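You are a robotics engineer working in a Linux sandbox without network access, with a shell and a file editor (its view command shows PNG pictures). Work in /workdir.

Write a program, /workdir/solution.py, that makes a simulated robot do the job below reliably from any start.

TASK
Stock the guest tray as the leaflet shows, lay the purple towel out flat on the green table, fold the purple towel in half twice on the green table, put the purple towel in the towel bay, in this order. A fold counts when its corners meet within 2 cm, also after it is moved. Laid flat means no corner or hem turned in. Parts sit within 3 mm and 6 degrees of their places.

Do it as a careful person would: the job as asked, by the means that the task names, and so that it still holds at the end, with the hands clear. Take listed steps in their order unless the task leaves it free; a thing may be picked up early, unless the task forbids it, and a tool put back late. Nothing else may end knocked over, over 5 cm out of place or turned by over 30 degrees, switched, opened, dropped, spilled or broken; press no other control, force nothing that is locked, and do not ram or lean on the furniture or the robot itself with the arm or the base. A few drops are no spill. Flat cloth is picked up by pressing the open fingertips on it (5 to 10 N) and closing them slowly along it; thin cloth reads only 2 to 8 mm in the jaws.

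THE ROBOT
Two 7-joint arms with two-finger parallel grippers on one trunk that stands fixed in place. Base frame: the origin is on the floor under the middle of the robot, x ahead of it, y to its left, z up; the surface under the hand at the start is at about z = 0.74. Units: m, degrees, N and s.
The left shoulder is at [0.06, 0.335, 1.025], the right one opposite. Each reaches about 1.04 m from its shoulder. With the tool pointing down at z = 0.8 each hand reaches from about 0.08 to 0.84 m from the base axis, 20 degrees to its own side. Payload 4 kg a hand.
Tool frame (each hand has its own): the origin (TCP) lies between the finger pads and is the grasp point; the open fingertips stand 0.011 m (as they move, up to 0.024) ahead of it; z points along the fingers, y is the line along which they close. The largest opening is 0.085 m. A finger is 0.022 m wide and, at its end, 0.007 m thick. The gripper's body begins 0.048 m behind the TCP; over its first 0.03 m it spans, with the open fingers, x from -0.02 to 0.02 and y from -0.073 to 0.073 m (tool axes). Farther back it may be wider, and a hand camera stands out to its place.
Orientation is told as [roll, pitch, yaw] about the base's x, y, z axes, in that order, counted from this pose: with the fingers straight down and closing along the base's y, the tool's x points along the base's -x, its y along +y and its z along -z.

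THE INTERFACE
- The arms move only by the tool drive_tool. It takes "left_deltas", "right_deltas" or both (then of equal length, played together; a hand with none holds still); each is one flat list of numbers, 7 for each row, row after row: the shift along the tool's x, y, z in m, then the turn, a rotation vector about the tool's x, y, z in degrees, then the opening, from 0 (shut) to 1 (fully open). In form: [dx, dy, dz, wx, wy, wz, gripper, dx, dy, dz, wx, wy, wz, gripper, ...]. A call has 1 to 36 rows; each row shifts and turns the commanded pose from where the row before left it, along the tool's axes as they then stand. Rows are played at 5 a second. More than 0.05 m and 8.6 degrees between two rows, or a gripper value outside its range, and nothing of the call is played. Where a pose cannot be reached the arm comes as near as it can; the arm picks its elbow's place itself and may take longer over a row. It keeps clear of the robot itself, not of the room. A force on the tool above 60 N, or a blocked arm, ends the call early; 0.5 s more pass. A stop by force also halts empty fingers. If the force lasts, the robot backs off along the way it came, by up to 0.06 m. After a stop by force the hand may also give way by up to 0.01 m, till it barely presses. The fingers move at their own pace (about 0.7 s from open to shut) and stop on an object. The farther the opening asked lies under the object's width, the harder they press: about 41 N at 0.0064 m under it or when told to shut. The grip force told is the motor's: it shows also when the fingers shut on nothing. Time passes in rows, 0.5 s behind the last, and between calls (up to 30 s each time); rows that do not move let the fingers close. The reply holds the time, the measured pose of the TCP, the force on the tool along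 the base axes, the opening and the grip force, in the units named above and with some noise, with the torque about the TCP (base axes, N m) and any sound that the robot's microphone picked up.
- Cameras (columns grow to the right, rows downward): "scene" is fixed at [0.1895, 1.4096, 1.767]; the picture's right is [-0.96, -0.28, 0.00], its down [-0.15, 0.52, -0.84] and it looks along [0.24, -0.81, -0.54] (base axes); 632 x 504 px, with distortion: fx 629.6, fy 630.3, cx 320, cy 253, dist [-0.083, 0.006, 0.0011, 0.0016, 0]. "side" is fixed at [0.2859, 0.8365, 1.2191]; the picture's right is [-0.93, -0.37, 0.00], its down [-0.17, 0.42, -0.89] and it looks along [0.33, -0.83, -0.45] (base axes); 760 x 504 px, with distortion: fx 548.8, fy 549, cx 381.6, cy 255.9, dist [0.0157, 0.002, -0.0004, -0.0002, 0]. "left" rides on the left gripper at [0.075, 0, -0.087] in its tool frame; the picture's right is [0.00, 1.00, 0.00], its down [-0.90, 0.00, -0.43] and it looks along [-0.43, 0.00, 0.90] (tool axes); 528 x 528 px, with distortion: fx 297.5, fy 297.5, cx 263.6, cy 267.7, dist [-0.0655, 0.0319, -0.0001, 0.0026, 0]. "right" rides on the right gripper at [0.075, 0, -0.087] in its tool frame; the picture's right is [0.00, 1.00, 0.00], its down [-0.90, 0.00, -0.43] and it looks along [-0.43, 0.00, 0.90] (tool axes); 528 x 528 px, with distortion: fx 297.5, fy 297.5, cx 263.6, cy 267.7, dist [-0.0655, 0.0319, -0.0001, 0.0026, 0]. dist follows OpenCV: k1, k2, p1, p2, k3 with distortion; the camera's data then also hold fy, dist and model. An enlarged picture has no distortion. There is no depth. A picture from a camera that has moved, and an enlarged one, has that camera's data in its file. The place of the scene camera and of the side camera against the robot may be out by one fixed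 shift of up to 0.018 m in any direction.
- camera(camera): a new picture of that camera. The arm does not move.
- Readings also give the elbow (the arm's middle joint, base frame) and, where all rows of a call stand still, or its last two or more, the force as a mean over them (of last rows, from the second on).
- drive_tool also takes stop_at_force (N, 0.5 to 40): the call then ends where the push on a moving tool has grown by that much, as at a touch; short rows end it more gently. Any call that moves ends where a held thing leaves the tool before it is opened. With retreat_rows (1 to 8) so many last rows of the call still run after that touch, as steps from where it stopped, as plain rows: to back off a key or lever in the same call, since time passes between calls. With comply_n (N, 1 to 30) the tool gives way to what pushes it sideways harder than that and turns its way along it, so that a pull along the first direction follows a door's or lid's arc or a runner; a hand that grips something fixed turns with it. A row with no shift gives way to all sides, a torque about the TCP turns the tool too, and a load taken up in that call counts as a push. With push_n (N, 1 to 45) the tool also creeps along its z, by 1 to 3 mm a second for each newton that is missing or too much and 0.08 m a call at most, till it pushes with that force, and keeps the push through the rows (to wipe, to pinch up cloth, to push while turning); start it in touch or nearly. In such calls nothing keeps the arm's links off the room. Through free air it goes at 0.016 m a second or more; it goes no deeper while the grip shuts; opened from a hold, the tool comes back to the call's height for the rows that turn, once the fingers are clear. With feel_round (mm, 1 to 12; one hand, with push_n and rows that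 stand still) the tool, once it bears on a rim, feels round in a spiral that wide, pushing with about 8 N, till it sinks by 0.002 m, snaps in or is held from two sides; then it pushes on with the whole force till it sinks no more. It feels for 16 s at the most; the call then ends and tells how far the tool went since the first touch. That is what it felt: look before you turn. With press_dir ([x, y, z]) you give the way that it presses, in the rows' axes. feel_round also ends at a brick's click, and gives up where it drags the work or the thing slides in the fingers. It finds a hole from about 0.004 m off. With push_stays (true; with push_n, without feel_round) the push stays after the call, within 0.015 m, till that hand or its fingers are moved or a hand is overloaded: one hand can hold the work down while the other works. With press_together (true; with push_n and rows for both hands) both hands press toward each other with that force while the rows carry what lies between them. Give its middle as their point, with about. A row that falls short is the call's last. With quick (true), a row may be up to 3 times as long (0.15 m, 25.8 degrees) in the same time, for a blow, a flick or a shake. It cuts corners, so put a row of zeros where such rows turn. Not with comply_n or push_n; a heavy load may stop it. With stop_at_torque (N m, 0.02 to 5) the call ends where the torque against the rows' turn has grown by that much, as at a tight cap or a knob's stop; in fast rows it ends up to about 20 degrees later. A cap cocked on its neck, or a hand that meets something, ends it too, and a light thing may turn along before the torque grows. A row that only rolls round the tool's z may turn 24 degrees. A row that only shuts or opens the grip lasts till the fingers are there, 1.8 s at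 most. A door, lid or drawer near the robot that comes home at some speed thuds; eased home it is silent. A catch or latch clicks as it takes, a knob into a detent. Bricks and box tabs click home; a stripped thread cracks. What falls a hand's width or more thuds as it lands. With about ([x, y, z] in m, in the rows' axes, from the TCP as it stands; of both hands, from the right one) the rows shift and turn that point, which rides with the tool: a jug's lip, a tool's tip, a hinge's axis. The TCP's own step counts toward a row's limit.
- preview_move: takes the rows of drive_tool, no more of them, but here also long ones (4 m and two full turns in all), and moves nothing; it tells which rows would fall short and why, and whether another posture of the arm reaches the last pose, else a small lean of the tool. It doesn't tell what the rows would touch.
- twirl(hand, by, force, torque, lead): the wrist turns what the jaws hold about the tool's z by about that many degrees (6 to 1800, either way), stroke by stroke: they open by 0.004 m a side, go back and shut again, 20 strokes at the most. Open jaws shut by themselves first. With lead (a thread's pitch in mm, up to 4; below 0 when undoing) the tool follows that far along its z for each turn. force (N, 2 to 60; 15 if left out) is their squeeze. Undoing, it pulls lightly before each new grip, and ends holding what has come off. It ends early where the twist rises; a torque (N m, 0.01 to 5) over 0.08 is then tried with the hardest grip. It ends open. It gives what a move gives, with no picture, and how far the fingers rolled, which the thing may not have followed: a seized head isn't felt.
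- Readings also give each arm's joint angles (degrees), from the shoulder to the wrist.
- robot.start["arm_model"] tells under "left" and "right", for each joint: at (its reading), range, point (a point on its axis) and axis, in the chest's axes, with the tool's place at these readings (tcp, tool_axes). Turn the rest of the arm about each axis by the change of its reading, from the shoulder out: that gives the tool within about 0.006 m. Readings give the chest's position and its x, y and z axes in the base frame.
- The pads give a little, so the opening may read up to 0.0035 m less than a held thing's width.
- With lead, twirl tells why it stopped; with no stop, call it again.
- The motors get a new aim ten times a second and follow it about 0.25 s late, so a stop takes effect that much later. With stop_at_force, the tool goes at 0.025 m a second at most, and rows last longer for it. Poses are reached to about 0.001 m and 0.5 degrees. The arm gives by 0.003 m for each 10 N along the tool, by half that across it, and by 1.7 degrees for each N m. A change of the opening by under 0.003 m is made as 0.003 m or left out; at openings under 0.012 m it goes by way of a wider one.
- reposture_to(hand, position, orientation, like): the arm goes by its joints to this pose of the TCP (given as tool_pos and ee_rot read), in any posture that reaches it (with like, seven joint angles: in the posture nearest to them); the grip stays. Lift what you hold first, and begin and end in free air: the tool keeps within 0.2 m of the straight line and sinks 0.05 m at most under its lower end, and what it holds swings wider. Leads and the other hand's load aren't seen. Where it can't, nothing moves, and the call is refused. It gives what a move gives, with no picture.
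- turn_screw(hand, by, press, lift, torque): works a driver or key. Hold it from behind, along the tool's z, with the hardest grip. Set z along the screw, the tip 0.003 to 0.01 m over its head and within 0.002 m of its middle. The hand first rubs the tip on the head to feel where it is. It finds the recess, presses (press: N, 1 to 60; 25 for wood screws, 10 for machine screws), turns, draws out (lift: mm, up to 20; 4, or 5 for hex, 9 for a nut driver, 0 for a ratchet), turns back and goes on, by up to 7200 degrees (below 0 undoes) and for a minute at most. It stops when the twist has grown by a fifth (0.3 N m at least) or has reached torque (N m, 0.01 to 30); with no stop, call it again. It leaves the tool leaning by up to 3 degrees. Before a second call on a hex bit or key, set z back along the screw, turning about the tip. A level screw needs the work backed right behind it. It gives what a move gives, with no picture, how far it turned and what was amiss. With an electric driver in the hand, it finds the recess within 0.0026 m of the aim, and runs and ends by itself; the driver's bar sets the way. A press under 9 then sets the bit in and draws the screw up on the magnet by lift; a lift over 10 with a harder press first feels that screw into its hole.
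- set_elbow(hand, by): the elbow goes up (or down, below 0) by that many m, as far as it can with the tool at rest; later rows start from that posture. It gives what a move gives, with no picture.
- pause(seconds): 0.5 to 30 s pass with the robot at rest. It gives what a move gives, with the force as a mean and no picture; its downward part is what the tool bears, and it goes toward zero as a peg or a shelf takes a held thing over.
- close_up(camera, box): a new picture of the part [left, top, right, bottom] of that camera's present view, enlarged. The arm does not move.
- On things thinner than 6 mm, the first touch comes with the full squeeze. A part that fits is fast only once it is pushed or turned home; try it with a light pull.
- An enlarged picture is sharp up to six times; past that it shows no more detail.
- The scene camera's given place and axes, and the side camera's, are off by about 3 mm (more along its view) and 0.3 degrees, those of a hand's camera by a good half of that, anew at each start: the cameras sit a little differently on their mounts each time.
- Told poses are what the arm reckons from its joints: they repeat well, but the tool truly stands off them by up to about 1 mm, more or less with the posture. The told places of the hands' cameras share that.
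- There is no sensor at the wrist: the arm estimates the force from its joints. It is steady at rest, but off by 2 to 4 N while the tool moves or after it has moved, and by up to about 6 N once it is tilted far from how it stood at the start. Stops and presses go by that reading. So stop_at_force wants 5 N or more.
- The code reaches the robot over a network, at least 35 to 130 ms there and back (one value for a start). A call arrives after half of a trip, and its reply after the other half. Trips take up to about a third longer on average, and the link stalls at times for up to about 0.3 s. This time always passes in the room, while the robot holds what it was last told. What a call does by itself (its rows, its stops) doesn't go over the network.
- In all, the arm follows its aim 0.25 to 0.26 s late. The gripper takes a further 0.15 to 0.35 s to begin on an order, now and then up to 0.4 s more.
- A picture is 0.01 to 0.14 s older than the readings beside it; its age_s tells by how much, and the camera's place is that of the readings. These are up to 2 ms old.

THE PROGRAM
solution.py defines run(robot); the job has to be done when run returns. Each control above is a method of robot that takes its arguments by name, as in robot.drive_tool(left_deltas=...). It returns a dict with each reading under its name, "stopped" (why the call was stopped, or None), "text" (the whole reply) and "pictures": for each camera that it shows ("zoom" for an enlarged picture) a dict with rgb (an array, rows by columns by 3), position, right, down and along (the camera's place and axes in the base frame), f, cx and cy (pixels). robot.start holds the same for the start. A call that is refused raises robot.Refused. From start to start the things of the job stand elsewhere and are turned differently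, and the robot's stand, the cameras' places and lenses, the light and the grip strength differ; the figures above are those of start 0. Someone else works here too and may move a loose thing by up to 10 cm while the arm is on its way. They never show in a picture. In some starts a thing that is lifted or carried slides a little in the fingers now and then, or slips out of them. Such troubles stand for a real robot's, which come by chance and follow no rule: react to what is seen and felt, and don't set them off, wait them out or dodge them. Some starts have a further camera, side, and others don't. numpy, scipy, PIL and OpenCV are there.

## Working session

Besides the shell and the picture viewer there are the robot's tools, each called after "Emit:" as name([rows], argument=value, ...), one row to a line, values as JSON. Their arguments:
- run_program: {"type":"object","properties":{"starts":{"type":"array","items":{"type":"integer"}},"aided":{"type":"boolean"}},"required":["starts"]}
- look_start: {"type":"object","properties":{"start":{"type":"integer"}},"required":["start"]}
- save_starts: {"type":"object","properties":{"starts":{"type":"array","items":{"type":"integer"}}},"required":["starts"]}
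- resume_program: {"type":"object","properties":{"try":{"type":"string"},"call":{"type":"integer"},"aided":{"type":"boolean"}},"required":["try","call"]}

Start 0 reads:
clock: 0.0
left_tool_pos: [0.5123, 0.1822, 1.0425]
left_ee_rot: [0.0, -0.1, 0.0]
left_force: [0.0, 0.0, 0.0]
left_ft_torque: [0.0, 0.0, 0.0]
left_width: 0.0852
left_grip_force: 0.1
left_joint angles: [-4.8, 27.9, -37.6, 76.6, 16.8, 81.0, 147.9]
left_elbow: [0.252, 0.353, 1.399]
right_tool_pos: [0.5071, -0.1949, 1.0171]
right_ee_rot: [0.1, 0.1, 0.0]
right_force: [0.0, 0.0, 0.0]
right_ft_torque: [0.0, 0.0, 0.0]
right_width: 0.0852
right_grip_force: 0.0
right_joint angles: [-13.6, 31.3, -50.5, 81.5, 24.1, 78.5, 142.5]
right_elbow: [0.2669, -0.388, 1.3871]
chest position: [-0.0, 0.0002, 1.0247]
chest axes: [[1.0, 0.0, 0.0], [0.0, 1.0, 0.0], [0.0, 0.0, 1.0]]
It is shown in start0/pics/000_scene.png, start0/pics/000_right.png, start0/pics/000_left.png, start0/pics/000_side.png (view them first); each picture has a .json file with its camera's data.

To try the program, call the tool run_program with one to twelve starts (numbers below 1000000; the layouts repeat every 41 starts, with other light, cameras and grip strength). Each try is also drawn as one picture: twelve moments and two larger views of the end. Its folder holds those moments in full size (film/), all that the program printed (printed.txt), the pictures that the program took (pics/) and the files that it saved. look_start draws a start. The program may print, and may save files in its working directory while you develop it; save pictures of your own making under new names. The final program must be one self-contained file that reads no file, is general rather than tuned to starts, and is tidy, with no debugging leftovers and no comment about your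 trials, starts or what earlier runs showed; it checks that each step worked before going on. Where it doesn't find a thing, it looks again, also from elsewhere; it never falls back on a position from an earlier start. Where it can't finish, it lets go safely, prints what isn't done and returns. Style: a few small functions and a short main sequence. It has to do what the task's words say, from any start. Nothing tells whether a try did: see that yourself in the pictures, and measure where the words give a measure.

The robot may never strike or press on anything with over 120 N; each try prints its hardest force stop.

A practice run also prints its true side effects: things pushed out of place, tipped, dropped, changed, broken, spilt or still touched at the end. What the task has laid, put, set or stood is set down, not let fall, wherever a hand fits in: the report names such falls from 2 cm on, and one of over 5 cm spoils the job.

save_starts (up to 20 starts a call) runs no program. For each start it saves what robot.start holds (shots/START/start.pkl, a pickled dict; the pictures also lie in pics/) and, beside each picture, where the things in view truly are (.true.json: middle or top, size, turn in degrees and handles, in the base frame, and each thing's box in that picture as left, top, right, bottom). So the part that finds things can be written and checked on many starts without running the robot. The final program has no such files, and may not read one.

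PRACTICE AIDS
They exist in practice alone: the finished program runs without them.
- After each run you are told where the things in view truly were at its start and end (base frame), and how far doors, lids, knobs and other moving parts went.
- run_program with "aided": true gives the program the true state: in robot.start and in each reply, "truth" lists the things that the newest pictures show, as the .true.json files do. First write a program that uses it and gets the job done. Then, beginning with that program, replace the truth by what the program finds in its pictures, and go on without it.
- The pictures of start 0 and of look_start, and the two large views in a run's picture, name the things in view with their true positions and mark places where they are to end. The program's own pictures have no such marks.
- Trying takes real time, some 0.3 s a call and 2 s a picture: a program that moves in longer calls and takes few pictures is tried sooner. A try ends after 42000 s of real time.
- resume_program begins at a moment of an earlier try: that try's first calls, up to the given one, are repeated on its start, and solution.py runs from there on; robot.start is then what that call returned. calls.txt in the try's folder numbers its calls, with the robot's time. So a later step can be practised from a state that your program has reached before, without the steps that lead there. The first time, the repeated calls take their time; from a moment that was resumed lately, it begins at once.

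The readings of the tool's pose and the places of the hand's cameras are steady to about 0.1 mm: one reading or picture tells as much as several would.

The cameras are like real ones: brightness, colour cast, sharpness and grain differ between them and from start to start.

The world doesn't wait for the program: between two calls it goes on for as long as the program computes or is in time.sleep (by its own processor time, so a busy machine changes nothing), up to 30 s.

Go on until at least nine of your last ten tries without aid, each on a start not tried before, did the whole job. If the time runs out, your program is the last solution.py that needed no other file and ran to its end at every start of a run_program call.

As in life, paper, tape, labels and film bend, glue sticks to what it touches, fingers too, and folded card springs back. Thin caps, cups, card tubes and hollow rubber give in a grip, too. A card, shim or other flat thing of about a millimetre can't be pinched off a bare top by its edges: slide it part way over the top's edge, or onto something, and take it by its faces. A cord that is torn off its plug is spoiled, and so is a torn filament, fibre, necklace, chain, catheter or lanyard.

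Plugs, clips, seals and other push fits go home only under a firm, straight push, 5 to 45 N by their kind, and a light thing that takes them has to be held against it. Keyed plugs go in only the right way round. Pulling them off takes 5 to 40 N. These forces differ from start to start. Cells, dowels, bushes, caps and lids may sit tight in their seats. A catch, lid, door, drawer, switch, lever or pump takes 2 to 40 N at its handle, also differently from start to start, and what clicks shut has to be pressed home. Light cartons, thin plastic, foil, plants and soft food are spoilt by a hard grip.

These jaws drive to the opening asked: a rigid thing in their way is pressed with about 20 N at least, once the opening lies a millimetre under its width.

```bash
cd /workdir; ls -laR . | head -50; nproc; free -g; python3 -c "import cv2, scipy, numpy, sys; print(cv2.__version__, scipy.__version__, numpy.__version__, sys.version)"
```

```text
.:
total 16
drwxr-xr-x  4 agent agent 4096 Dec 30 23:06 .
drwxr-xr-x 22 root  root  4096 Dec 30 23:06 ..
drwxr-xr-x  2 agent agent 4096 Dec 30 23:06 pics
drwxr-xr-x  3 agent agent 4096 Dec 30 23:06 start0

./pics:
total 8
drwxr-xr-x 2 agent agent 4096 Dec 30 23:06 .
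drwxr-xr-x 4 agent agent 4096 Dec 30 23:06 ..

./start0:
total 12
drwxr-xr-x 3 agent agent 4096 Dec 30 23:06 .
drwxr-xr-x 4 agent agent 4096 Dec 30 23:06 ..
drwxr-xr-x 2 agent agent 4096 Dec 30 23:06 pics

./start0/pics:
total 1844
drwxr-xr-x 2 agent agent   4096 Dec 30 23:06 .
drwxr-xr-x 3 agent agent   4096 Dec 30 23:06 ..
-rw-r--r-- 1 agent agent    274 Jan  1  1970 000_left.json
-rw-r--r-- 1 agent agent 346992 Jan  1  1970 000_left.png
-rw-r--r-- 1 agent agent    275 Jan  1  1970 000_right.json
-rw-r--r-- 1 agent agent 352312 Jan  1  1970 000_right.png
-rw-r--r-- 1 agent agent    274 Jan  1  1970 000_scene.json
-rw-r--r-- 1 agent agent 514894 Jan  1  1970 000_scene.png
-rw-r--r-- 1 agent agent    276 Jan  1  1970 000_side.json
-rw-r--r-- 1 agent agent 642496 Jan  1  1970 000_side.png
2
               total        used        free      shared  buff/cache   available
Mem:               3           0           3           0           0           3
Swap:              0           0           0
4.12.0 1.16.1 2.3.5 3.13.15 (main, Aug  5 2026, 12:25:43) [GCC 15.3.0]
```

View /workdir/start0/pics/000_scene.png

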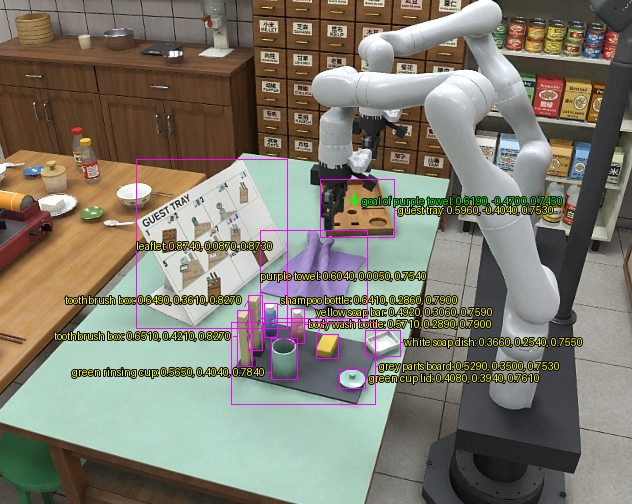

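View /workdir/start0/pics/000_side.png

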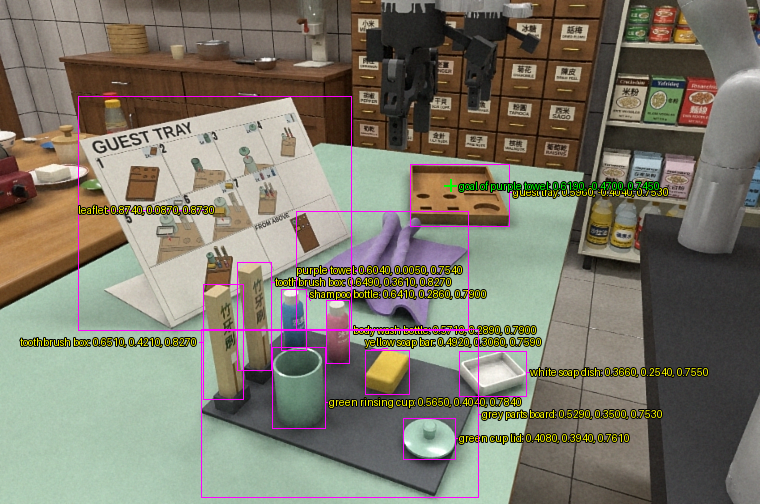

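View /workdir/start0/pics/000_left.png

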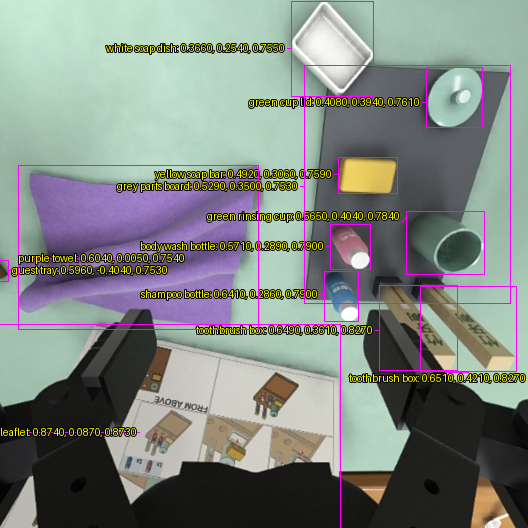

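View /workdir/start0/pics/000_right.png

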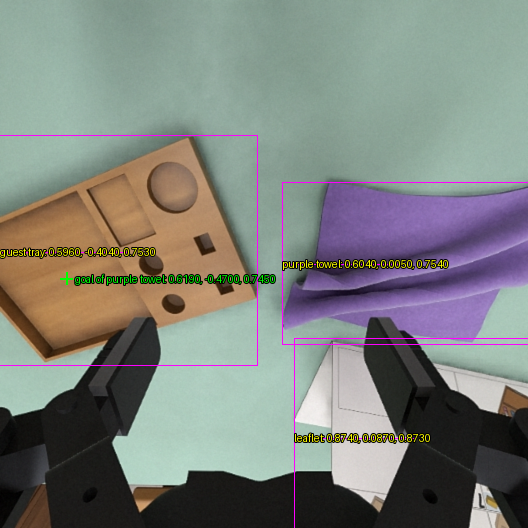

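Emit:
save_starts(starts=[0,1,2,3,4,5,6,7,8,9,10,11,12,13,14,15,16,17,18,19])

```text
shots/0: start.pkl, pics/000_scene.true.json, pics/000_right.true.json, pics/000_left.true.json, pics/000_side.true.json
shots/1: start.pkl, pics/000_scene.true.json, pics/000_right.true.json, pics/000_left.true.json, pics/000_side.true.json
shots/2: start.pkl, pics/000_scene.true.json, pics/000_right.true.json, pics/000_left.true.json, pics/000_side.true.json
shots/3: start.pkl, pics/000_scene.true.json, pics/000_right.true.json, pics/000_left.true.json, pics/000_side.true.json
shots/4: start.pkl, pics/000_scene.true.json, pics/000_right.true.json, pics/000_left.true.json, pics/000_side.true.json
shots/5: start.pkl, pics/000_scene.true.json, pics/000_right.true.json, pics/000_left.true.json, pics/000_side.true.json
shots/6: start.pkl, pics/000_scene.true.json, pics/000_right.true.json, pics/000_left.true.json, pics/000_side.true.json
shots/7: start.pkl, pics/000_scene.true.json, pics/000_right.true.json, pics/000_left.true.json, pics/000_side.true.json
shots/8: start.pkl, pics/000_scene.true.json, pics/000_right.true.json, pics/000_left.true.json, pics/000_side.true.json
shots/9: start.pkl, pics/000_scene.true.json, pics/000_right.true.json, pics/000_left.true.json, pics/000_side.true.json
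shots/10: start.pkl, pics/000_scene.true.json, pics/000_right.true.json, pics/000_left.true.json, pics/000_side.true.json
shots/11: start.pkl, pics/000_scene.true.json, pics/000_right.true.json, pics/000_left.true.json, pics/000_side.true.json
shots/12: start.pkl, pics/000_scene.true.json, pics/000_right.true.json, pics/000_left.true.json, pics/000_side.true.json
shots/13: start.pkl, pics/000_scene.true.json, pics/000_right.true.json, pics/000_left.true.json, pics/000_side.true.json
shots/14: start.pkl, pics/000_scene.true.json, pics/000_right.true.json, pics/000_left.true.json, pics/000_side.true.json
shots/15: start.pkl, pics/000_scene.true.json, pics/000_right.true.json, pics/000_left.true.json, pics/000_side.true.json
shots/16: start.pkl, pics/000_scene.true.json, pics/000_right.true.json, pics/000_left.true.json, pics/000_side.true.json
shots/17: start.pkl, pics/000_scene.true.json, pics/000_right.true.json, pics/000_left.true.json, pics/000_side.true.json
shots/18: start.pkl, pics/000_scene.true.json, pics/000_right.true.json, pics/000_left.true.json, pics/000_side.true.json
shots/19: start.pkl, pics/000_scene.true.json, pics/000_right.true.json, pics/000_left.true.json, pics/000_side.true.json
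```

```bash
cd /workdir; cat start0/pics/*.json; ls shots shots/0 shots/0/*
```

```text
{"position": [0.4363, 0.1808, 1.1295], "right": [0.0001, 1.0, -0.0001], "down": [0.9024, -0.0001, 0.431], "along": [0.431, -0.0001, -0.9024], "f": 297.5, "cx": 263.6, "cy": 267.7, "fy": 297.5, "dist": [-0.0655, 0.0319, -0.0001, 0.0026, 0], "model": "radial", "age_s": 0.039}{"position": [0.4313, -0.1942, 1.105], "right": [-0.0002, 1.0, 0.0012], "down": [0.9035, -0.0003, 0.4287], "along": [0.4287, 0.0011, -0.9035], "f": 297.5, "cx": 263.6, "cy": 267.7, "fy": 297.5, "dist": [-0.0655, 0.0319, -0.0001, 0.0026, 0], "model": "radial", "age_s": 0.038}{"position": [0.1895, 1.4096, 1.767], "right": [-0.9598, -0.2808, 0.0], "down": [-0.1514, 0.5176, -0.8421], "along": [0.2365, -0.8082, -0.5393], "f": 629.6, "cx": 320.0, "cy": 253.0, "fy": 630.3, "dist": [-0.083, 0.006, 0.0011, 0.0016, 0], "model": "radial", "age_s": 0.052}{"position": [0.2859, 0.8365, 1.2191], "right": [-0.9288, -0.3705, 0.0], "down": [-0.1657, 0.4155, -0.8944], "along": [0.3314, -0.8307, -0.4473], "f": 548.8, "cx": 381.6, "cy": 255.9, "fy": 549.0, "dist": [0.0157, 0.002, -0.0004, -0.0002, 0], "model": "radial", "age_s": 0.06}shots/0/start.pkl

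shots:
0
1
10
11
12
13
14
15
16
17
18
19
2
3
4
5
6
7
8
9

shots/0:
pics
start.pkl

shots/0/pics:
000_left.json
000_left.png
000_left.true.json
000_right.json
000_right.png
000_right.true.json
000_scene.json
000_scene.png
000_scene.true.json
000_side.json
000_side.png
000_side.true.json
```

```bash
cd /workdir; cat shots/0/pics/000_scene.true.json; echo; python3 -c "
import pickle
d=pickle.load(open('shots/0/start.pkl','rb'))
for k,v in d.items():
    if k=='pictures':
        for c,p in v.items(): print(c,{a:(b if a!='rgb' else b.shape) for a,b in p.items()})
    else: print(k,repr(v))
"
```

```text
{"time_s": 0.0, "things": [{"name": "guest tray", "centre": [0.596, -0.404, 0.753], "size": [0.21, 0.35, 0.026], "yaw": 20.0, "tilt": 0, "foot_top_z": [0.74, 0.766], "box": [320, 179, 394, 237]}, {"name": "green rinsing cup", "centre": [0.565, 0.404, 0.784], "size": [0.056, 0.056, 0.075], "yaw": -92.0, "tilt": 0, "foot_top_z": [0.747, 0.822], "box": [271, 338, 297, 379]}, {"name": "green cup lid", "centre": [0.408, 0.394, 0.761], "size": [0.057, 0.057, 0.028], "yaw": 3.0, "tilt": 0, "foot_top_z": [0.747, 0.775], "box": [339, 369, 365, 388]}, {"name": "shampoo bottle", "centre": [0.641, 0.286, 0.79], "size": [0.029, 0.029, 0.086], "yaw": -92.0, "tilt": 0, "foot_top_z": [0.747, 0.833], "box": [264, 303, 277, 337]}, {"name": "body wash bottle", "centre": [0.571, 0.289, 0.79], "size": [0.029, 0.029, 0.086], "yaw": -92.0, "tilt": 0, "foot_top_z": [0.747, 0.833], "box": [291, 308, 304, 343]}, {"name": "white soap dish", "centre": [0.366, 0.254, 0.755], "size": [0.074, 0.05, 0.018], "yaw": 50.0, "tilt": 8, "foot_top_z": [0.74, 0.77], "box": [365, 330, 400, 356]}, {"name": "yellow soap bar", "centre": [0.492, 0.306, 0.759], "size": [0.062, 0.038, 0.024], "yaw": -92.0, "tilt": 0, "foot_top_z":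 [0.747, 0.771], "box": [316, 334, 338, 358]}, {"name": "toothbrush box", "centre": [0.651, 0.421, 0.827], "size": [0.024, 0.018, 0.16], "yaw": -92.0, "tilt": 0, "foot_top_z": [0.747, 0.907], "box": [237, 310, 252, 366]}, {"name": "toothbrush box", "centre": [0.649, 0.361, 0.827], "size": [0.024, 0.018, 0.16], "yaw": -92.0, "tilt": 0, "foot_top_z": [0.747, 0.907], "box": [248, 295, 262, 350]}, {"name": "purple towel", "centre": [0.604, 0.005, 0.754], "corners": [[0.489, -0.117, 0.743], [0.687, -0.168, 0.758], [0.731, 0.129, 0.743], [0.484, 0.175, 0.744]], "top_z": 0.783, "own_corners": [[0.731, 0.129, 0.743], [0.484, 0.175, 0.744], [0.489, -0.117, 0.743], [0.687, -0.168, 0.758]], "lies_open": 0.62, "box": [260, 230, 367, 318]}, {"name": "green table", "top": [0.72, 0.0, 0.74], "size": [1.44, 0.8], "yaw": -90.0}, {"name": "towel bay", "top": [0.619, -0.47, 0.745], "size": [0.194, 0.194], "yaw": 20.0}, {"name": "grey parts board", "centre": [0.529, 0.35, 0.753], "size": [0.2, 0.3, 0.027], "yaw": -92.0, "tilt": 0, "foot_top_z": [0.74, 0.767], "box": [231, 322, 375, 404]}, {"name": "leaflet", "centre": [0.874, 0.087, 0.873], "size": [0.42, 0.193, 0.265], "yaw": -105.0, "tilt": 0, "foot_top_z": [0.74, 1.005], "box": [136, 159, 287, 328]}]}
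stopped None
text 'clock: 0.0\nleft_tool_pos: [0.5123, 0.1822, 1.0425]\nleft_ee_rot: [0.0, -0.1, 0.0]\nleft_force: [0.0, 0.0, 0.0]\nleft_ft_torque: [0.0, 0.0, 0.0]\nleft_width: 0.0852\nleft_grip_force: 0.1\nleft_joint angles: [-4.8, 27.9, -37.6, 76.6, 16.8, 81.0, 147.9]\nleft_elbow: [0.252, 0.353, 1.399]\nright_tool_pos: [0.5071, -0.1949, 1.0171]\nright_ee_rot: [0.1, 0.1, 0.0]\nright_force: [0.0, 0.0, 0.0]\nright_ft_torque: [0.0, 0.0, 0.0]\nright_width: 0.0852\nright_grip_force: 0.0\nright_joint angles: [-13.6, 31.3, -50.5, 81.5, 24.1, 78.5, 142.5]\nright_elbow: [0.2669, -0.388, 1.3871]\nchest position: [-0.0, 0.0002, 1.0247]\nchest axes: [[1.0, 0.0, 0.0], [0.0, 1.0, 0.0], [0.0, 0.0, 1.0]]'
clock 0.0
left_tool_pos [0.5123, 0.1822, 1.0425]
left_ee_rot [0.0, -0.1, 0.0]
left_force [0.0, 0.0, 0.0]
left_ft_torque [0.0, 0.0, 0.0]
left_width 0.0852
left_grip_force 0.1
left_joint angles [-4.8, 27.9, -37.6, 76.6, 16.8, 81.0, 147.9]
left_elbow [0.252, 0.353, 1.399]
right_tool_pos [0.5071, -0.1949, 1.0171]
right_ee_rot [0.1, 0.1, 0.0]
right_force [0.0, 0.0, 0.0]
right_ft_torque [0.0, 0.0, 0.0]
right_width 0.0852
right_grip_force 0.0
right_joint angles [-13.6, 31.3, -50.5, 81.5, 24.1, 78.5, 142.5]
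right_elbow [0.2669, -0.388, 1.3871]
chest position [-0.0, 0.0002, 1.0247]
chest axes [[1.0, 0.0, 0.0], [0.0, 1.0, 0.0], [0.0, 0.0, 1.0]]
scene {'position': array([0.1895, 1.4096, 1.767 ]), 'right': array([-0.9598, -0.2808,  0.    ]), 'down': array([-0.1514,  0.5176, -0.8421]), 'along': array([ 0.2365, -0.8082, -0.5393]), 'f': 629.6, 'cx': 320.0, 'cy': 253.0, 'fy': 630.3, 'dist': array([-0.083 ,  0.006 ,  0.0011,  0.0016,  0.    ]), 'model': 'radial', 'age_s': 0.052, 'rgb': (504, 632, 3)}
right {'position': array([ 0.4313, -0.1942,  1.105 ]), 'right': array([-2.0e-04,  1.0e+00,  1.2e-03]), 'down': array([ 9.035e-01, -3.000e-04,  4.287e-01]), 'along': array([ 0.4287,  0.0011, -0.9035]), 'f': 297.5, 'cx': 263.6, 'cy': 267.7, 'fy': 297.5, 'dist': array([-0.0655,  0.0319, -0.0001,  0.0026,  0.    ]), 'model': 'radial', 'age_s': 0.038, 'rgb': (528, 528, 3)}
left {'position': array([0.4363, 0.1808, 1.1295]), 'right': array([ 1.e-04,  1.e+00, -1.e-04]), 'down': array([ 9.024e-01, -1.000e-04,  4.310e-01]), 'along': array([ 4.310e-01, -1.000e-04, -9.024e-01]), 'f': 297.5, 'cx': 263.6, 'cy': 267.7, 'fy': 297.5, 'dist': array([-0.0655,  0.0319, -0.0001,  0.0026,  0.    ]), 'model': 'radial', 'age_s': 0.039, 'rgb': (528, 528, 3)}
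side {'position': array([0.2859, 0.8365, 1.2191]), 'right': array([-0.9288, -0.3705,  0.    ]), 'down': array([-0.1657,  0.4155, -0.8944]), 'along': array([ 0.3314, -0.8307, -0.4473]), 'f': 548.8, 'cx': 381.6, 'cy': 255.9, 'fy': 549.0, 'dist': array([ 0.0157,  0.002 , -0.0004, -0.0002,  0.    ]), 'model': 'radial', 'age_s': 0.06, 'rgb': (504, 760, 3)}
arm_model {'left': {'at': [-4.83, 27.86, -37.64, 76.56, 16.83, 81.04, 147.89], 'range': [[-175.0, 175.0], [-126.0, 126.0], [-175.0, 175.0], [2.0, 145.0], [-175.0, 175.0], [-117.0, 117.0], [-175.0, 175.0]], 'point': [[0.06, 0.33, -0.1284], [0.0595, 0.3354, 0.0], [0.157, 0.35, 0.186], [0.2519, 0.353, 0.3738], [0.4233, 0.2381, 0.3434], [0.5119, 0.1823, 0.3271], [0.512, 0.1821, 0.1596]], 'axis': [[0.0, 0.0, -1.0], [-0.0842, 0.9964, 0.0], [0.4657, 0.0394, 0.8841], [0.4713, 0.8345, -0.2854], [0.8367, -0.5254, -0.1544], [0.5318, 0.8468, 0.0006], [0.0015, -0.0002, -1.0]], 'slides': [False, False, False, False, False, False, False], 'tcp': [0.5122, 0.1821, 0.0176], 'tool_axes': [[-1.0, 0.0004, -0.0015], [0.0004, 1.0, -0.0002], [0.0015, -0.0002, -1.0]]}, 'right': {'at': [-13.61, 31.31, -50.5, 81.47, 24.07, 78.47, 142.48], 'range': [[-175.0, 175.0], [-126.0, 126.0], [-175.0, 175.0], [2.0, 145.0], [-175.0, 175.0], [-117.0, 117.0], [-175.0, 175.0]], 'point': [[0.06, -0.33, -0.1284], [0.0587, -0.3352, 0.0], [0.1635, -0.3671, 0.1797], [0.2666, -0.3879, 0.362], [0.4254, -0.2585, 0.3229], [0.5076, -0.1952, 0.3017], [0.5073, -0.1948, 0.1342]], 'axis': [[0.0, 0.0, 1.0], [0.2353, 0.9719, 0.0], [-0.5051, 0.1223, -0.8544], [-0.4911, 0.7733, 0.401], [-0.7768, -0.5971, 0.2002], [-0.6092, 0.793, 0.0016], [0.0012, -0.0011, 1.0]], 'slides': [False, False, False, False, False, False, False], 'tcp': [0.5071, -0.1947, -0.0078], 'tool_axes': [[-1.0, -0.0002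, 0.0012], [-0.0002, 1.0, 0.0011], [-0.0012, 0.0011, -1.0]]}}
```

Emit:
save_starts(starts=[20,21,22,23,24,25,26,27,28,29,30,31,32,33,34,35,36,37,38,39])

```text
shots/20: start.pkl, pics/000_scene.true.json, pics/000_right.true.json, pics/000_left.true.json, pics/000_side.true.json
shots/21: start.pkl, pics/000_scene.true.json, pics/000_right.true.json, pics/000_left.true.json, pics/000_side.true.json
shots/22: start.pkl, pics/000_scene.true.json, pics/000_right.true.json, pics/000_left.true.json, pics/000_side.true.json
shots/23: start.pkl, pics/000_scene.true.json, pics/000_right.true.json, pics/000_left.true.json, pics/000_side.true.json
shots/24: start.pkl, pics/000_scene.true.json, pics/000_right.true.json, pics/000_left.true.json, pics/000_side.true.json
shots/25: start.pkl, pics/000_scene.true.json, pics/000_right.true.json, pics/000_left.true.json, pics/000_side.true.json
shots/26: start.pkl, pics/000_scene.true.json, pics/000_right.true.json, pics/000_left.true.json, pics/000_side.true.json
shots/27: start.pkl, pics/000_scene.true.json, pics/000_right.true.json, pics/000_left.true.json, pics/000_side.true.json
shots/28: start.pkl, pics/000_scene.true.json, pics/000_right.true.json, pics/000_left.true.json, pics/000_side.true.json
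shots/29: start.pkl, pics/000_scene.true.json, pics/000_right.true.json, pics/000_left.true.json, pics/000_side.true.json
shots/30: start.pkl, pics/000_scene.true.json, pics/000_right.true.json, pics/000_left.true.json, pics/000_side.true.json
shots/31: start.pkl, pics/000_scene.true.json, pics/000_right.true.json, pics/000_left.true.json, pics/000_side.true.json
shots/32: start.pkl, pics/000_scene.true.json, pics/000_right.true.json, pics/000_left.true.json, pics/000_side.true.json
shots/33: start.pkl, pics/000_scene.true.json, pics/000_right.true.json, pics/000_left.true.json, pics/000_side.true.json
shots/34: start.pkl, pics/000_scene.true.json, pics/000_right.true.json, pics/000_left.true.json, pics/000_side.true.json
shots/35: start.pkl, pics/000_scene.true.json, pics/000_right.true.json, pics/000_left.true.json, pics/000_side.true.json
shots/36: start.pkl, pics/000_scene.true.json, pics/000_right.true.json, pics/000_left.true.json, pics/000_side.true.json
shots/37: start.pkl, pics/000_scene.true.json, pics/000_right.true.json, pics/000_left.true.json, pics/000_side.true.json
shots/38: start.pkl, pics/000_scene.true.json, pics/000_right.true.json, pics/000_left.true.json, pics/000_side.true.json
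shots/39: start.pkl, pics/000_scene.true.json, pics/000_right.true.json, pics/000_left.true.json, pics/000_side.true.json
```

Emit:
save_starts(starts=[40,41,42,43,44,45,46,47,48,49,50,51])

```text
shots/40: start.pkl, pics/000_scene.true.json, pics/000_right.true.json, pics/000_left.true.json, pics/000_side.true.json
shots/41: start.pkl, pics/000_scene.true.json, pics/000_right.true.json, pics/000_left.true.json, pics/000_side.true.json
shots/42: start.pkl, pics/000_scene.true.json, pics/000_right.true.json, pics/000_left.true.json, pics/000_side.true.json
shots/43: start.pkl, pics/000_scene.true.json, pics/000_right.true.json, pics/000_left.true.json, pics/000_side.true.json
shots/44: start.pkl, pics/000_scene.true.json, pics/000_right.true.json, pics/000_left.true.json, pics/000_side.true.json
shots/45: start.pkl, pics/000_scene.true.json, pics/000_right.true.json, pics/000_left.true.json, pics/000_side.true.json
shots/46: start.pkl, pics/000_scene.true.json, pics/000_right.true.json, pics/000_left.true.json, pics/000_side.true.json
shots/47: start.pkl, pics/000_scene.true.json, pics/000_right.true.json, pics/000_left.true.json, pics/000_side.true.json
shots/48: start.pkl, pics/000_scene.true.json, pics/000_right.true.json, pics/000_left.true.json, pics/000_side.true.json
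shots/49: start.pkl, pics/000_scene.true.json, pics/000_right.true.json, pics/000_left.true.json, pics/000_side.true.json
shots/50: start.pkl, pics/000_scene.true.json, pics/000_right.true.json, pics/000_left.true.json, pics/000_side.true.json
shots/51: start.pkl, pics/000_scene.true.json, pics/000_right.true.json, pics/000_left.true.json, pics/000_side.true.json
```

```bash
cd /workdir; mkdir -p dev view; cat > dev/common.py <<'E'
import pickle, json, glob, os, numpy as np, cv2
def load(s): return pickle.load(open(f'/workdir/shots/{s}/start.pkl','rb'))
def truth(s):
    out={}
    for f in sorted(glob.glob(f'/workdir/shots/{s}/pics/*.true.json')):
        for t in json.load(open(f))['things']:
            key=(t['name'],tuple(t.get('centre',t.get('top',[]))))
            out[key]=t
    return list(out.values())
def sheet(ims,cols,name,scale=1.0):
    h=max(i.shape[0] for i in ims); w=max(i.shape[1] for i in ims)
    rows=(len(ims)+cols-1)//cols
    S=np.zeros((rows*h,cols*w,3),np.uint8)
    for k,i in enumerate(ims):
        if i.ndim==2: i=np.dstack([i]*3)
        S[k//cols*h:k//cols*h+i.shape[0],k%cols*w:k%cols*w+i.shape[1]]=i
    if scale!=1: S=cv2.resize(S,None,fx=scale,fy=scale,interpolation=cv2.INTER_AREA)
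    cv2.imwrite(name,S[:,:,::-1])
def label(im,s):
    im=np.ascontiguousarray(im).copy()
    cv2.putText(im,str(s),(5,22),cv2.FONT_HERSHEY_SIMPLEX,0.7,(255,0,0),2)
    return im
E
cd dev; python3 -c "
from common import *
for s in range(52):
    d=load(s)
    print(s,list(d['pictures']),d['left_tool_pos'],d['right_tool_pos'],d['chest position'])
    for t in truth(s):
        if s<8: print('    ',t['name'],t.get('centre',t.get('top')),t.get('size'),t.get('yaw'),t.get('tilt'),t.get('own_corners'),t.get('lies_open'))
for k in range(0,48,12):
    sheet([label(load(s)['pictures']['scene']['rgb'],s) for s in range(k,k+12)],4,f'../view/scene{k}.png',0.75)
"
```

```text
0 ['scene', 'right', 'left', 'side'] [0.5123, 0.1822, 1.0425] [0.5071, -0.1949, 1.0171] [-0.0, 0.0002, 1.0247]
     guest tray [0.596, -0.404, 0.753] [0.21, 0.35, 0.026] 20.0 0 None None
     green rinsing cup [0.565, 0.404, 0.784] [0.056, 0.056, 0.075] -92.0 0 None None
     green cup lid [0.408, 0.394, 0.761] [0.057, 0.057, 0.028] 3.0 0 None None
     shampoo bottle [0.641, 0.286, 0.79] [0.029, 0.029, 0.086] -92.0 0 None None
     body wash bottle [0.571, 0.289, 0.79] [0.029, 0.029, 0.086] -92.0 0 None None
     white soap dish [0.366, 0.254, 0.755] [0.074, 0.05, 0.018] 50.0 8 None None
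     yellow soap bar [0.492, 0.306, 0.759] [0.062, 0.038, 0.024] -92.0 0 None None
     toothbrush box [0.651, 0.421, 0.827] [0.024, 0.018, 0.16] -92.0 0 None None
     toothbrush box [0.649, 0.361, 0.827] [0.024, 0.018, 0.16] -92.0 0 None None
     purple towel [0.604, 0.005, 0.754] None None None [[0.731, 0.129, 0.743], [0.484, 0.175, 0.744], [0.489, -0.117, 0.743], [0.687, -0.168, 0.758]] 0.62
     green table [0.72, 0.0, 0.74] [1.44, 0.8] -90.0 None None None
     towel bay [0.619, -0.47, 0.745] [0.194, 0.194] 20.0 None None None
     grey parts board [0.529, 0.35, 0.753] [0.2, 0.3, 0.027] -92.0 0 None None
     leaflet [0.874, 0.087, 0.873] [0.42, 0.193, 0.265] -105.0 0 None None
1 ['scene', 'right', 'left', 'side'] [0.4437, 0.1199, 1.0924] [0.456, -0.2959, 1.0781] [-0.0001, 0.0, 1.0248]
     guest tray [0.641, -0.495, 0.753] [0.21, 0.35, 0.026] 103.0 0 None None
     green rinsing cup [0.298, 0.28, 0.781] [0.056, 0.056, 0.075] -123.0 9 None None
     green cup lid [0.416, 0.291, 0.761] [0.057, 0.057, 0.028] -88.0 0 None None
     shampoo bottle [0.59, 0.182, 0.79] [0.029, 0.029, 0.086] -88.0 0 None None
     body wash bottle [0.52, 0.179, 0.79] [0.029, 0.029, 0.086] -88.0 0 None None
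     white soap dish [0.368, 0.175, 0.756] [0.074, 0.05, 0.018] 95.0 0 None None
     yellow soap bar [0.44, 0.192, 0.759] [0.062, 0.038, 0.024] -88.0 0 None None
     toothbrush box [0.591, 0.317, 0.827] [0.024, 0.018, 0.16] -88.0 0 None None
     toothbrush box [0.593, 0.257, 0.827] [0.024, 0.018, 0.16] -88.0 0 None None
     purple towel [0.511, -0.099, 0.754] None None None [[0.647, 0.015, 0.743], [0.403, 0.078, 0.744], [0.388, -0.213, 0.743], [0.583, -0.277, 0.758]] 0.63
     green table [0.67, -0.1, 0.74] [1.44, 0.8] -90.0 None None None
     towel bay [0.709, -0.48, 0.745] [0.194, 0.194] 103.0 None None None
     grey parts board [0.473, 0.238, 0.753] [0.2, 0.3, 0.027] -88.0 0 None None
2 ['scene', 'right', 'left', 'side'] [0.4442, 0.1213, 1.0415] [0.462, -0.3779, 1.0227] [0.0001, -0.0, 1.0249]
     guest tray [0.523, -0.495, 0.753] [0.21, 0.35, 0.026] -97.0 0 None None
     green rinsing cup [0.317, 0.295, 0.784] [0.056, 0.056, 0.075] -155.0 0 None None
     green cup lid [0.405, 0.251, 0.761] [0.057, 0.057, 0.028] -93.0 0 None None
     shampoo bottle [0.569, 0.128, 0.79] [0.029, 0.029, 0.086] -93.0 0 None None
     body wash bottle [0.499, 0.132, 0.79] [0.029, 0.029, 0.086] -93.0 0 None None
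     white soap dish [0.34, 0.154, 0.756] [0.074, 0.05, 0.018] -93.0 0 None None
     yellow soap bar [0.42, 0.15, 0.759] [0.062, 0.038, 0.024] -93.0 0 None None
     toothbrush box [0.58, 0.263, 0.827] [0.024, 0.018, 0.16] -93.0 0 None None
     toothbrush box [0.578, 0.203, 0.827] [0.024, 0.018, 0.16] -93.0 0 None None
     purple towel [0.531, -0.154, 0.754] None None None [[0.681, -0.061, 0.743], [0.449, 0.036, 0.744], [0.393, -0.25, 0.743], [0.577, -0.341, 0.758]] 0.63
     green table [0.67, -0.15, 0.74] [1.44, 0.8] -90.0 None None None
     towel bay [0.453, -0.487, 0.745] [0.194, 0.194] -97.0 None None None
     grey parts board [0.457, 0.194, 0.753] [0.2, 0.3, 0.027] -93.0 0 None None
3 ['scene', 'right', 'left', 'side'] [0.5388, 0.0713, 1.0485] [0.4588, -0.2918, 1.0457] [0.0, -0.0003, 1.0248]
     guest tray [0.574, -0.545, 0.753] [0.21, 0.35, 0.026] -109.0 0 None None
     green rinsing cup [0.505, 0.255, 0.784] [0.056, 0.056, 0.075] -90.0 0 None None
     green cup lid [0.304, 0.27, 0.758] [0.057, 0.057, 0.028] 15.0 12 None None
     shampoo bottle [0.585, 0.14, 0.79] [0.029, 0.029, 0.086] -90.0 0 None None
     body wash bottle [0.515, 0.14, 0.79] [0.029, 0.029, 0.086] -90.0 0 None None
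     white soap dish [0.3, 0.095, 0.754] [0.074, 0.05, 0.018] 1.0 7 None None
     yellow soap bar [0.435, 0.155, 0.759] [0.062, 0.038, 0.024] -90.0 0 None None
     toothbrush box [0.59, 0.275, 0.827] [0.024, 0.018, 0.16] -90.0 0 None None
     toothbrush box [0.59, 0.215, 0.827] [0.024, 0.018, 0.16] -90.0 0 None None
     purple towel [0.488, -0.156, 0.754] None None None [[0.626, -0.046, 0.743], [0.385, 0.024, 0.744], [0.362, -0.267, 0.743], [0.555, -0.336, 0.758]] 0.62
     green table [0.67, -0.15, 0.74] [1.44, 0.8] -90.0 None None None
     towel bay [0.507, -0.522, 0.745] [0.194, 0.194] -109.0 None None None
     grey parts board [0.47, 0.2, 0.753] [0.2, 0.3, 0.027] -90.0 0 None None
     leaflet [0.837, -0.137, 0.873] [0.42, 0.193, 0.265] -91.0 0 None None
4 ['scene', 'right', 'left', 'side'] [0.4335, 0.1542, 1.0772] [0.4155, -0.1972, 1.0822] [0.0001, 0.0, 1.0248]
     guest tray [0.621, -0.445, 0.753] [0.21, 0.35, 0.026] -69.0 0 None None
     green rinsing cup [0.562, 0.339, 0.784] [0.056, 0.056, 0.075] -90.0 0 None None
     green cup lid [0.472, 0.338, 0.761] [0.057, 0.057, 0.028] -90.0 0 None None
     shampoo bottle [0.642, 0.224, 0.79] [0.029, 0.029, 0.086] -90.0 0 None None
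     body wash bottle [0.572, 0.224, 0.79] [0.029, 0.029, 0.086] -90.0 0 None None
     white soap dish [0.364, 0.195, 0.754] [0.074, 0.05, 0.018] -160.0 7 None None
     yellow soap bar [0.492, 0.238, 0.759] [0.062, 0.038, 0.024] -90.0 0 None None
     toothbrush box [0.647, 0.359, 0.827] [0.024, 0.018, 0.16] -90.0 0 None None
     toothbrush box [0.647, 0.299, 0.827] [0.024, 0.018, 0.16] -90.0 0 None None
     purple towel [0.604, -0.063, 0.754] None None None [[0.746, 0.042, 0.743], [0.507, 0.121, 0.744], [0.474, -0.17, 0.743], [0.664, -0.246, 0.758]] 0.63
     green table [0.72, -0.05, 0.74] [1.44, 0.8] -90.0 None None None
     towel bay [0.556, -0.47, 0.745] [0.194, 0.194] -69.0 None None None
     grey parts board [0.527, 0.283, 0.753] [0.2, 0.3, 0.027] -90.0 0 None None
5 ['scene', 'right', 'left', 'side'] [0.5126, 0.1796, 1.0013] [0.4896, -0.2351, 1.0392] [0.0002, 0.0, 1.025]
     guest tray [0.642, -0.515, 0.753] [0.21, 0.35, 0.026] 14.0 0 None None
     green rinsing cup [0.568, 0.348, 0.784] [0.056, 0.056, 0.075] -94.0 0 None None
     green cup lid [0.478, 0.355, 0.761] [0.057, 0.057, 0.028] -94.0 0 None None
     shampoo bottle [0.639, 0.227, 0.79] [0.029, 0.029, 0.086] -94.0 0 None None
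     body wash bottle [0.569, 0.233, 0.79] [0.029, 0.029, 0.086] -94.0 0 None None
     white soap dish [0.376, 0.197, 0.755] [0.074, 0.05, 0.018] 112.0 8 None None
     yellow soap bar [0.491, 0.253, 0.759] [0.062, 0.038, 0.024] -94.0 0 None None
     toothbrush box [0.654, 0.362, 0.827] [0.024, 0.018, 0.16] -94.0 0 None None
     toothbrush box [0.65, 0.302, 0.827] [0.024, 0.018, 0.16] -94.0 0 None None
     purple towel [0.581, -0.08, 0.754] None None None [[0.712, 0.039, 0.743], [0.466, 0.093, 0.744], [0.463, -0.199, 0.743], [0.659, -0.255, 0.758]] 0.63
     green table [0.72, -0.05, 0.74] [1.44, 0.8] -90.0 None None None
     towel bay [0.659, -0.583, 0.745] [0.194, 0.194] 14.0 None None None
     grey parts board [0.529, 0.296, 0.753] [0.2, 0.3, 0.027] -94.0 0 None None
6 ['scene', 'right', 'left', 'side'] [0.5181, 0.1628, 1.0416] [0.4652, -0.2811, 1.0831] [-0.0001, 0.0, 1.0248]
     guest tray [0.564, -0.446, 0.753] [0.21, 0.35, 0.026] -89.0 0 None None
     green rinsing cup [0.519, 0.276, 0.784] [0.056, 0.056, 0.075] -92.0 0 None None
     green cup lid [0.429, 0.279, 0.761] [0.057, 0.057, 0.028] -92.0 0 None None
     shampoo bottle [0.595, 0.158, 0.79] [0.029, 0.029, 0.086] -92.0 0 None None
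     body wash bottle [0.525, 0.161, 0.79] [0.029, 0.029, 0.086] -92.0 0 None None
     white soap dish [0.325, 0.218, 0.755] [0.074, 0.05, 0.018] 37.0 8 None None
     yellow soap bar [0.445, 0.179, 0.759] [0.062, 0.038, 0.024] -92.0 0 None None
     toothbrush box [0.605, 0.293, 0.827] [0.024, 0.018, 0.16] -92.0 0 None None
     toothbrush box [0.603, 0.233, 0.827] [0.024, 0.018, 0.16] -92.0 0 None None
     purple towel [0.503, -0.072, 0.754] None None None [[0.658, 0.013, 0.743], [0.428, 0.121, 0.746], [0.36, -0.159, 0.743], [0.538, -0.26, 0.758]] 0.63
     green table [0.67, -0.1, 0.74] [1.44, 0.8] -90.0 None None None
     towel bay [0.494, -0.447, 0.745] [0.194, 0.194] -89.0 None None None
     grey parts board [0.482, 0.222, 0.753] [0.2, 0.3, 0.027] -92.0 0 None None
     leaflet [0.818, -0.088, 0.873] [0.42, 0.193, 0.265] -87.0 0 None None
7 ['scene', 'right', 'left', 'side'] [0.4494, 0.0971, 1.0964] [0.4921, -0.2311, 1.0625] [-0.0001, -0.0001, 1.0247]
     guest tray [0.641, -0.508, 0.753] [0.21, 0.35, 0.026] -83.0 0 None None
     green rinsing cup [0.601, 0.313, 0.784] [0.056, 0.056, 0.075] -91.0 0 None None
     green cup lid [0.413, 0.34, 0.76] [0.057, 0.057, 0.028] 119.0 19 None None
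     shampoo bottle [0.68, 0.197, 0.79] [0.029, 0.029, 0.086] -91.0 0 None None
     body wash bottle [0.61, 0.198, 0.79] [0.029, 0.029, 0.086] -91.0 0 None None
     white soap dish [0.411, 0.223, 0.755] [0.074, 0.05, 0.018] 164.0 9 None None
     yellow soap bar [0.53, 0.214, 0.759] [0.062, 0.038, 0.024] -91.0 0 None None
     toothbrush box [0.687, 0.332, 0.827] [0.024, 0.018, 0.16] -91.0 0 None None
     toothbrush box [0.686, 0.272, 0.827] [0.024, 0.018, 0.16] -91.0 0 None None
     purple towel [0.634, -0.106, 0.754] None None None [[0.732, 0.041, 0.743], [0.481, 0.035, 0.744], [0.547, -0.25, 0.743], [0.752, -0.257, 0.758]] 0.61
     green table [0.77, -0.1, 0.74] [1.44, 0.8] -90.0 None None None
     towel bay [0.572, -0.516, 0.745] [0.194, 0.194] -83.0 None None None
     grey parts board [0.566, 0.258, 0.753] [0.2, 0.3, 0.027] -91.0 0 None None
8 ['scene', 'right', 'left', 'side'] [0.5008, 0.2107, 1.0235] [0.4122, -0.204, 1.0812] [0.0001, -0.0001, 1.0248]
9 ['scene', 'right', 'left', 'side'] [0.5335, 0.1061, 1.0012] [0.4755, -0.3624, 1.0694] [0.0001, -0.0001, 1.0249]
10 ['scene', 'right', 'left', 'side'] [0.529, 0.1248, 0.996] [0.4231, -0.3419, 1.0926] [-0.0001, -0.0001, 1.0249]
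11 ['scene', 'right', 'left', 'side'] [0.4549, 0.0698, 1.0328] [0.4556, -0.2955, 1.0253] [-0.0, -0.0001, 1.0248]
12 ['scene', 'right', 'left', 'side'] [0.517, 0.1677, 1.0434] [0.4409, -0.3181, 1.0739] [0.0, 0.0, 1.0249]
13 ['scene', 'right', 'left', 'side'] [0.5072, 0.1943, 1.0436] [0.5017, -0.2097, 1.041] [-0.0001, -0.0, 1.0247]
14 ['scene', 'right', 'left', 'side'] [0.3784, 0.6779, 1.0171] [0.5064, -0.1982, 1.0503] [-0.0, 0.0, 1.0248]
15 ['scene', 'right', 'left', 'side'] [0.4477, 0.6023, 1.0619] [0.4743, -0.2651, 1.0604] [0.0001, 0.0001, 1.0248]
16 ['scene', 'right', 'left', 'side'] [0.4421, 0.3157, 1.0677] [0.4526, -0.0808, 1.0671] [-0.0, 0.0001, 1.0247]
17 ['scene', 'right', 'left', 'side'] [0.449, 0.0984, 1.0567] [0.5025, -0.3747, 1.0465] [-0.0001, -0.0, 1.0249]
18 ['scene', 'right', 'left', 'side'] [0.5424, 0.32, 0.996] [0.4435, -0.1213, 1.0386] [-0.0002, 0.0001, 1.0248]
19 ['scene', 'right', 'left', 'side'] [0.4455, 0.1136, 1.0463] [0.4951, -0.2243, 1.0393] [0.0001, -0.0, 1.0248]
20 ['scene', 'right', 'left', 'side'] [0.4515, 0.0861, 1.0915] [0.4552, -0.2965, 1.0868] [0.0002, -0.0002, 1.0247]
21 ['scene', 'right', 'left', 'side'] [0.4298, 0.1623, 1.093] [0.431, -0.1604, 1.0526] [0.0, -0.0, 1.0248]
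22 ['scene', 'right', 'left', 'side'] [0.4364, 0.1462, 1.0944] [0.475, -0.2642, 1.057] [-0.0001, -0.0001, 1.0249]
23 ['scene', 'right', 'left', 'side'] [0.524, 0.3442, 1.0121] [0.5092, -0.1899, 0.9962] [-0.0, 0.0001, 1.0251]
24 ['scene', 'right', 'left', 'side'] [0.4827, 0.2496, 1.0673] [0.4222, -0.1824, 1.0664] [-0.0002, -0.0, 1.0247]
25 ['scene', 'right', 'left', 'side'] [0.3755, 0.0344, 1.0414] [0.4589, -0.2925, 1.0664] [0.0001, 0.0001, 1.0249]
26 ['scene', 'right', 'left', 'side'] [0.4442, 0.1183, 1.0455] [0.4343, -0.3274, 1.0858] [0.0, 0.0001, 1.0249]
27 ['scene', 'right', 'left', 'side'] [0.4165, 0.1951, 1.0791] [0.4184, -0.1913, 1.083] [0.0, 0.0002, 1.0249]
28 ['scene', 'right', 'left', 'side'] [0.5112, 0.1852, 1.0446] [0.4698, -0.2744, 1.018] [0.0001, -0.0001, 1.0249]
29 ['scene', 'right', 'left', 'side'] [0.4843, 0.247, 1.0772] [0.5195, -0.1583, 1.0076] [-0.0001, -0.0001, 1.0248]
30 ['scene', 'right', 'left', 'side'] [0.441, 0.1282, 1.0441] [0.4638, -0.2844, 1.0443] [0.0, 0.0001, 1.0249]
31 ['scene', 'right', 'left', 'side'] [0.3596, 0.6939, 1.0334] [0.5288, -0.1264, 0.9904] [0.0, -0.0, 1.0248]
32 ['scene', 'right', 'left', 'side'] [0.5052, 0.1996, 0.9934] [0.5122, -0.1824, 1.0407] [-0.0002, 0.0001, 1.0248]
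33 ['scene', 'right', 'left', 'side'] [0.5276, 0.1295, 0.9969] [0.4623, -0.2857, 1.0828] [-0.0, 0.0, 1.0248]
34 ['scene', 'right', 'left', 'side'] [0.515, 0.173, 1.0311] [0.5061, -0.198, 1.0414] [-0.0001, -0.0001, 1.0249]
35 ['scene', 'right', 'left', 'side'] [0.4247, 0.1756, 1.0849] [0.4, -0.2276, 1.095] [-0.0001, 0.0, 1.0248]
36 ['scene', 'right', 'left', 'side'] [0.4536, 0.0744, 1.0864] [0.5433, -0.3691, 1.023] [-0.0, 0.0, 1.0248]
37 ['scene', 'right', 'left', 'side'] [0.4333, 0.1539, 1.0805] [0.4826, -0.2504, 1.0562] [0.0001, 0.0, 1.0246]
38 ['scene', 'right', 'left', 'side'] [0.4905, 0.2332, 1.0515] [0.5015, -0.2109, 0.9939] [-0.0002, -0.0002, 1.0248]
39 ['scene', 'right', 'left', 'side'] [0.5492, 0.3323, 0.9906] [0.5124, -0.1808, 1.0163] [0.0002, -0.0, 1.0247]
40 ['scene', 'right', 'left', 'side'] [0.494, 0.2261, 1.0128] [0.4238, -0.1785, 1.0659] [0.0001, 0.0001, 1.0246]
41 ['scene', 'right', 'left', 'side'] [0.4217, 0.1832, 1.0881] [0.492, -0.2311, 1.0384] [0.0002, 0.0001, 1.0247]
42 ['scene', 'right', 'left', 'side'] [0.4373, 0.1425, 1.067] [0.53, -0.3347, 0.9906] [0.0001, -0.0001, 1.0247]
43 ['scene', 'right', 'left', 'side'] [0.5243, 0.1429, 0.9906] [0.532, -0.3316, 1.008] [-0.0001, -0.0001, 1.0248]
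44 ['scene', 'right', 'left', 'side'] [0.4504, 0.0914, 1.0739] [0.4585, -0.3607, 1.0429] [0.0001, -0.0001, 1.0249]
45 ['scene', 'right', 'left', 'side'] [0.4305, 0.1612, 1.0915] [0.5041, -0.2024, 1.0188] [0.0, 0.0001, 1.0249]
46 ['scene', 'right', 'left', 'side'] [0.4449, 0.1161, 1.0847] [0.4556, -0.2966, 1.0964] [0.0, 0.0001, 1.0249]
47 ['scene', 'right', 'left', 'side'] [0.4517, 0.0866, 1.0466] [0.4719, -0.2714, 1.0697] [-0.0003, 0.0001, 1.0247]
48 ['scene', 'right', 'left', 'side'] [0.527, 0.1336, 0.9998] [0.4618, -0.2853, 1.0795] [-0.0001, -0.0001, 1.0249]
49 ['scene', 'right', 'left', 'side'] [0.4935, 0.2287, 0.9934] [0.462, -0.2862, 1.031] [-0.0001, 0.0001, 1.0249]
50 ['scene', 'right', 'left', 'side'] [0.447, 0.6004, 1.0382] [0.4378, -0.3216, 1.0765] [0.0, -0.0, 1.0249]
51 ['scene', 'right', 'left', 'side'] [0.4502, 0.0947, 1.0645] [0.4777, -0.3661, 1.0181] [-0.0001, 0.0, 1.0248]
```

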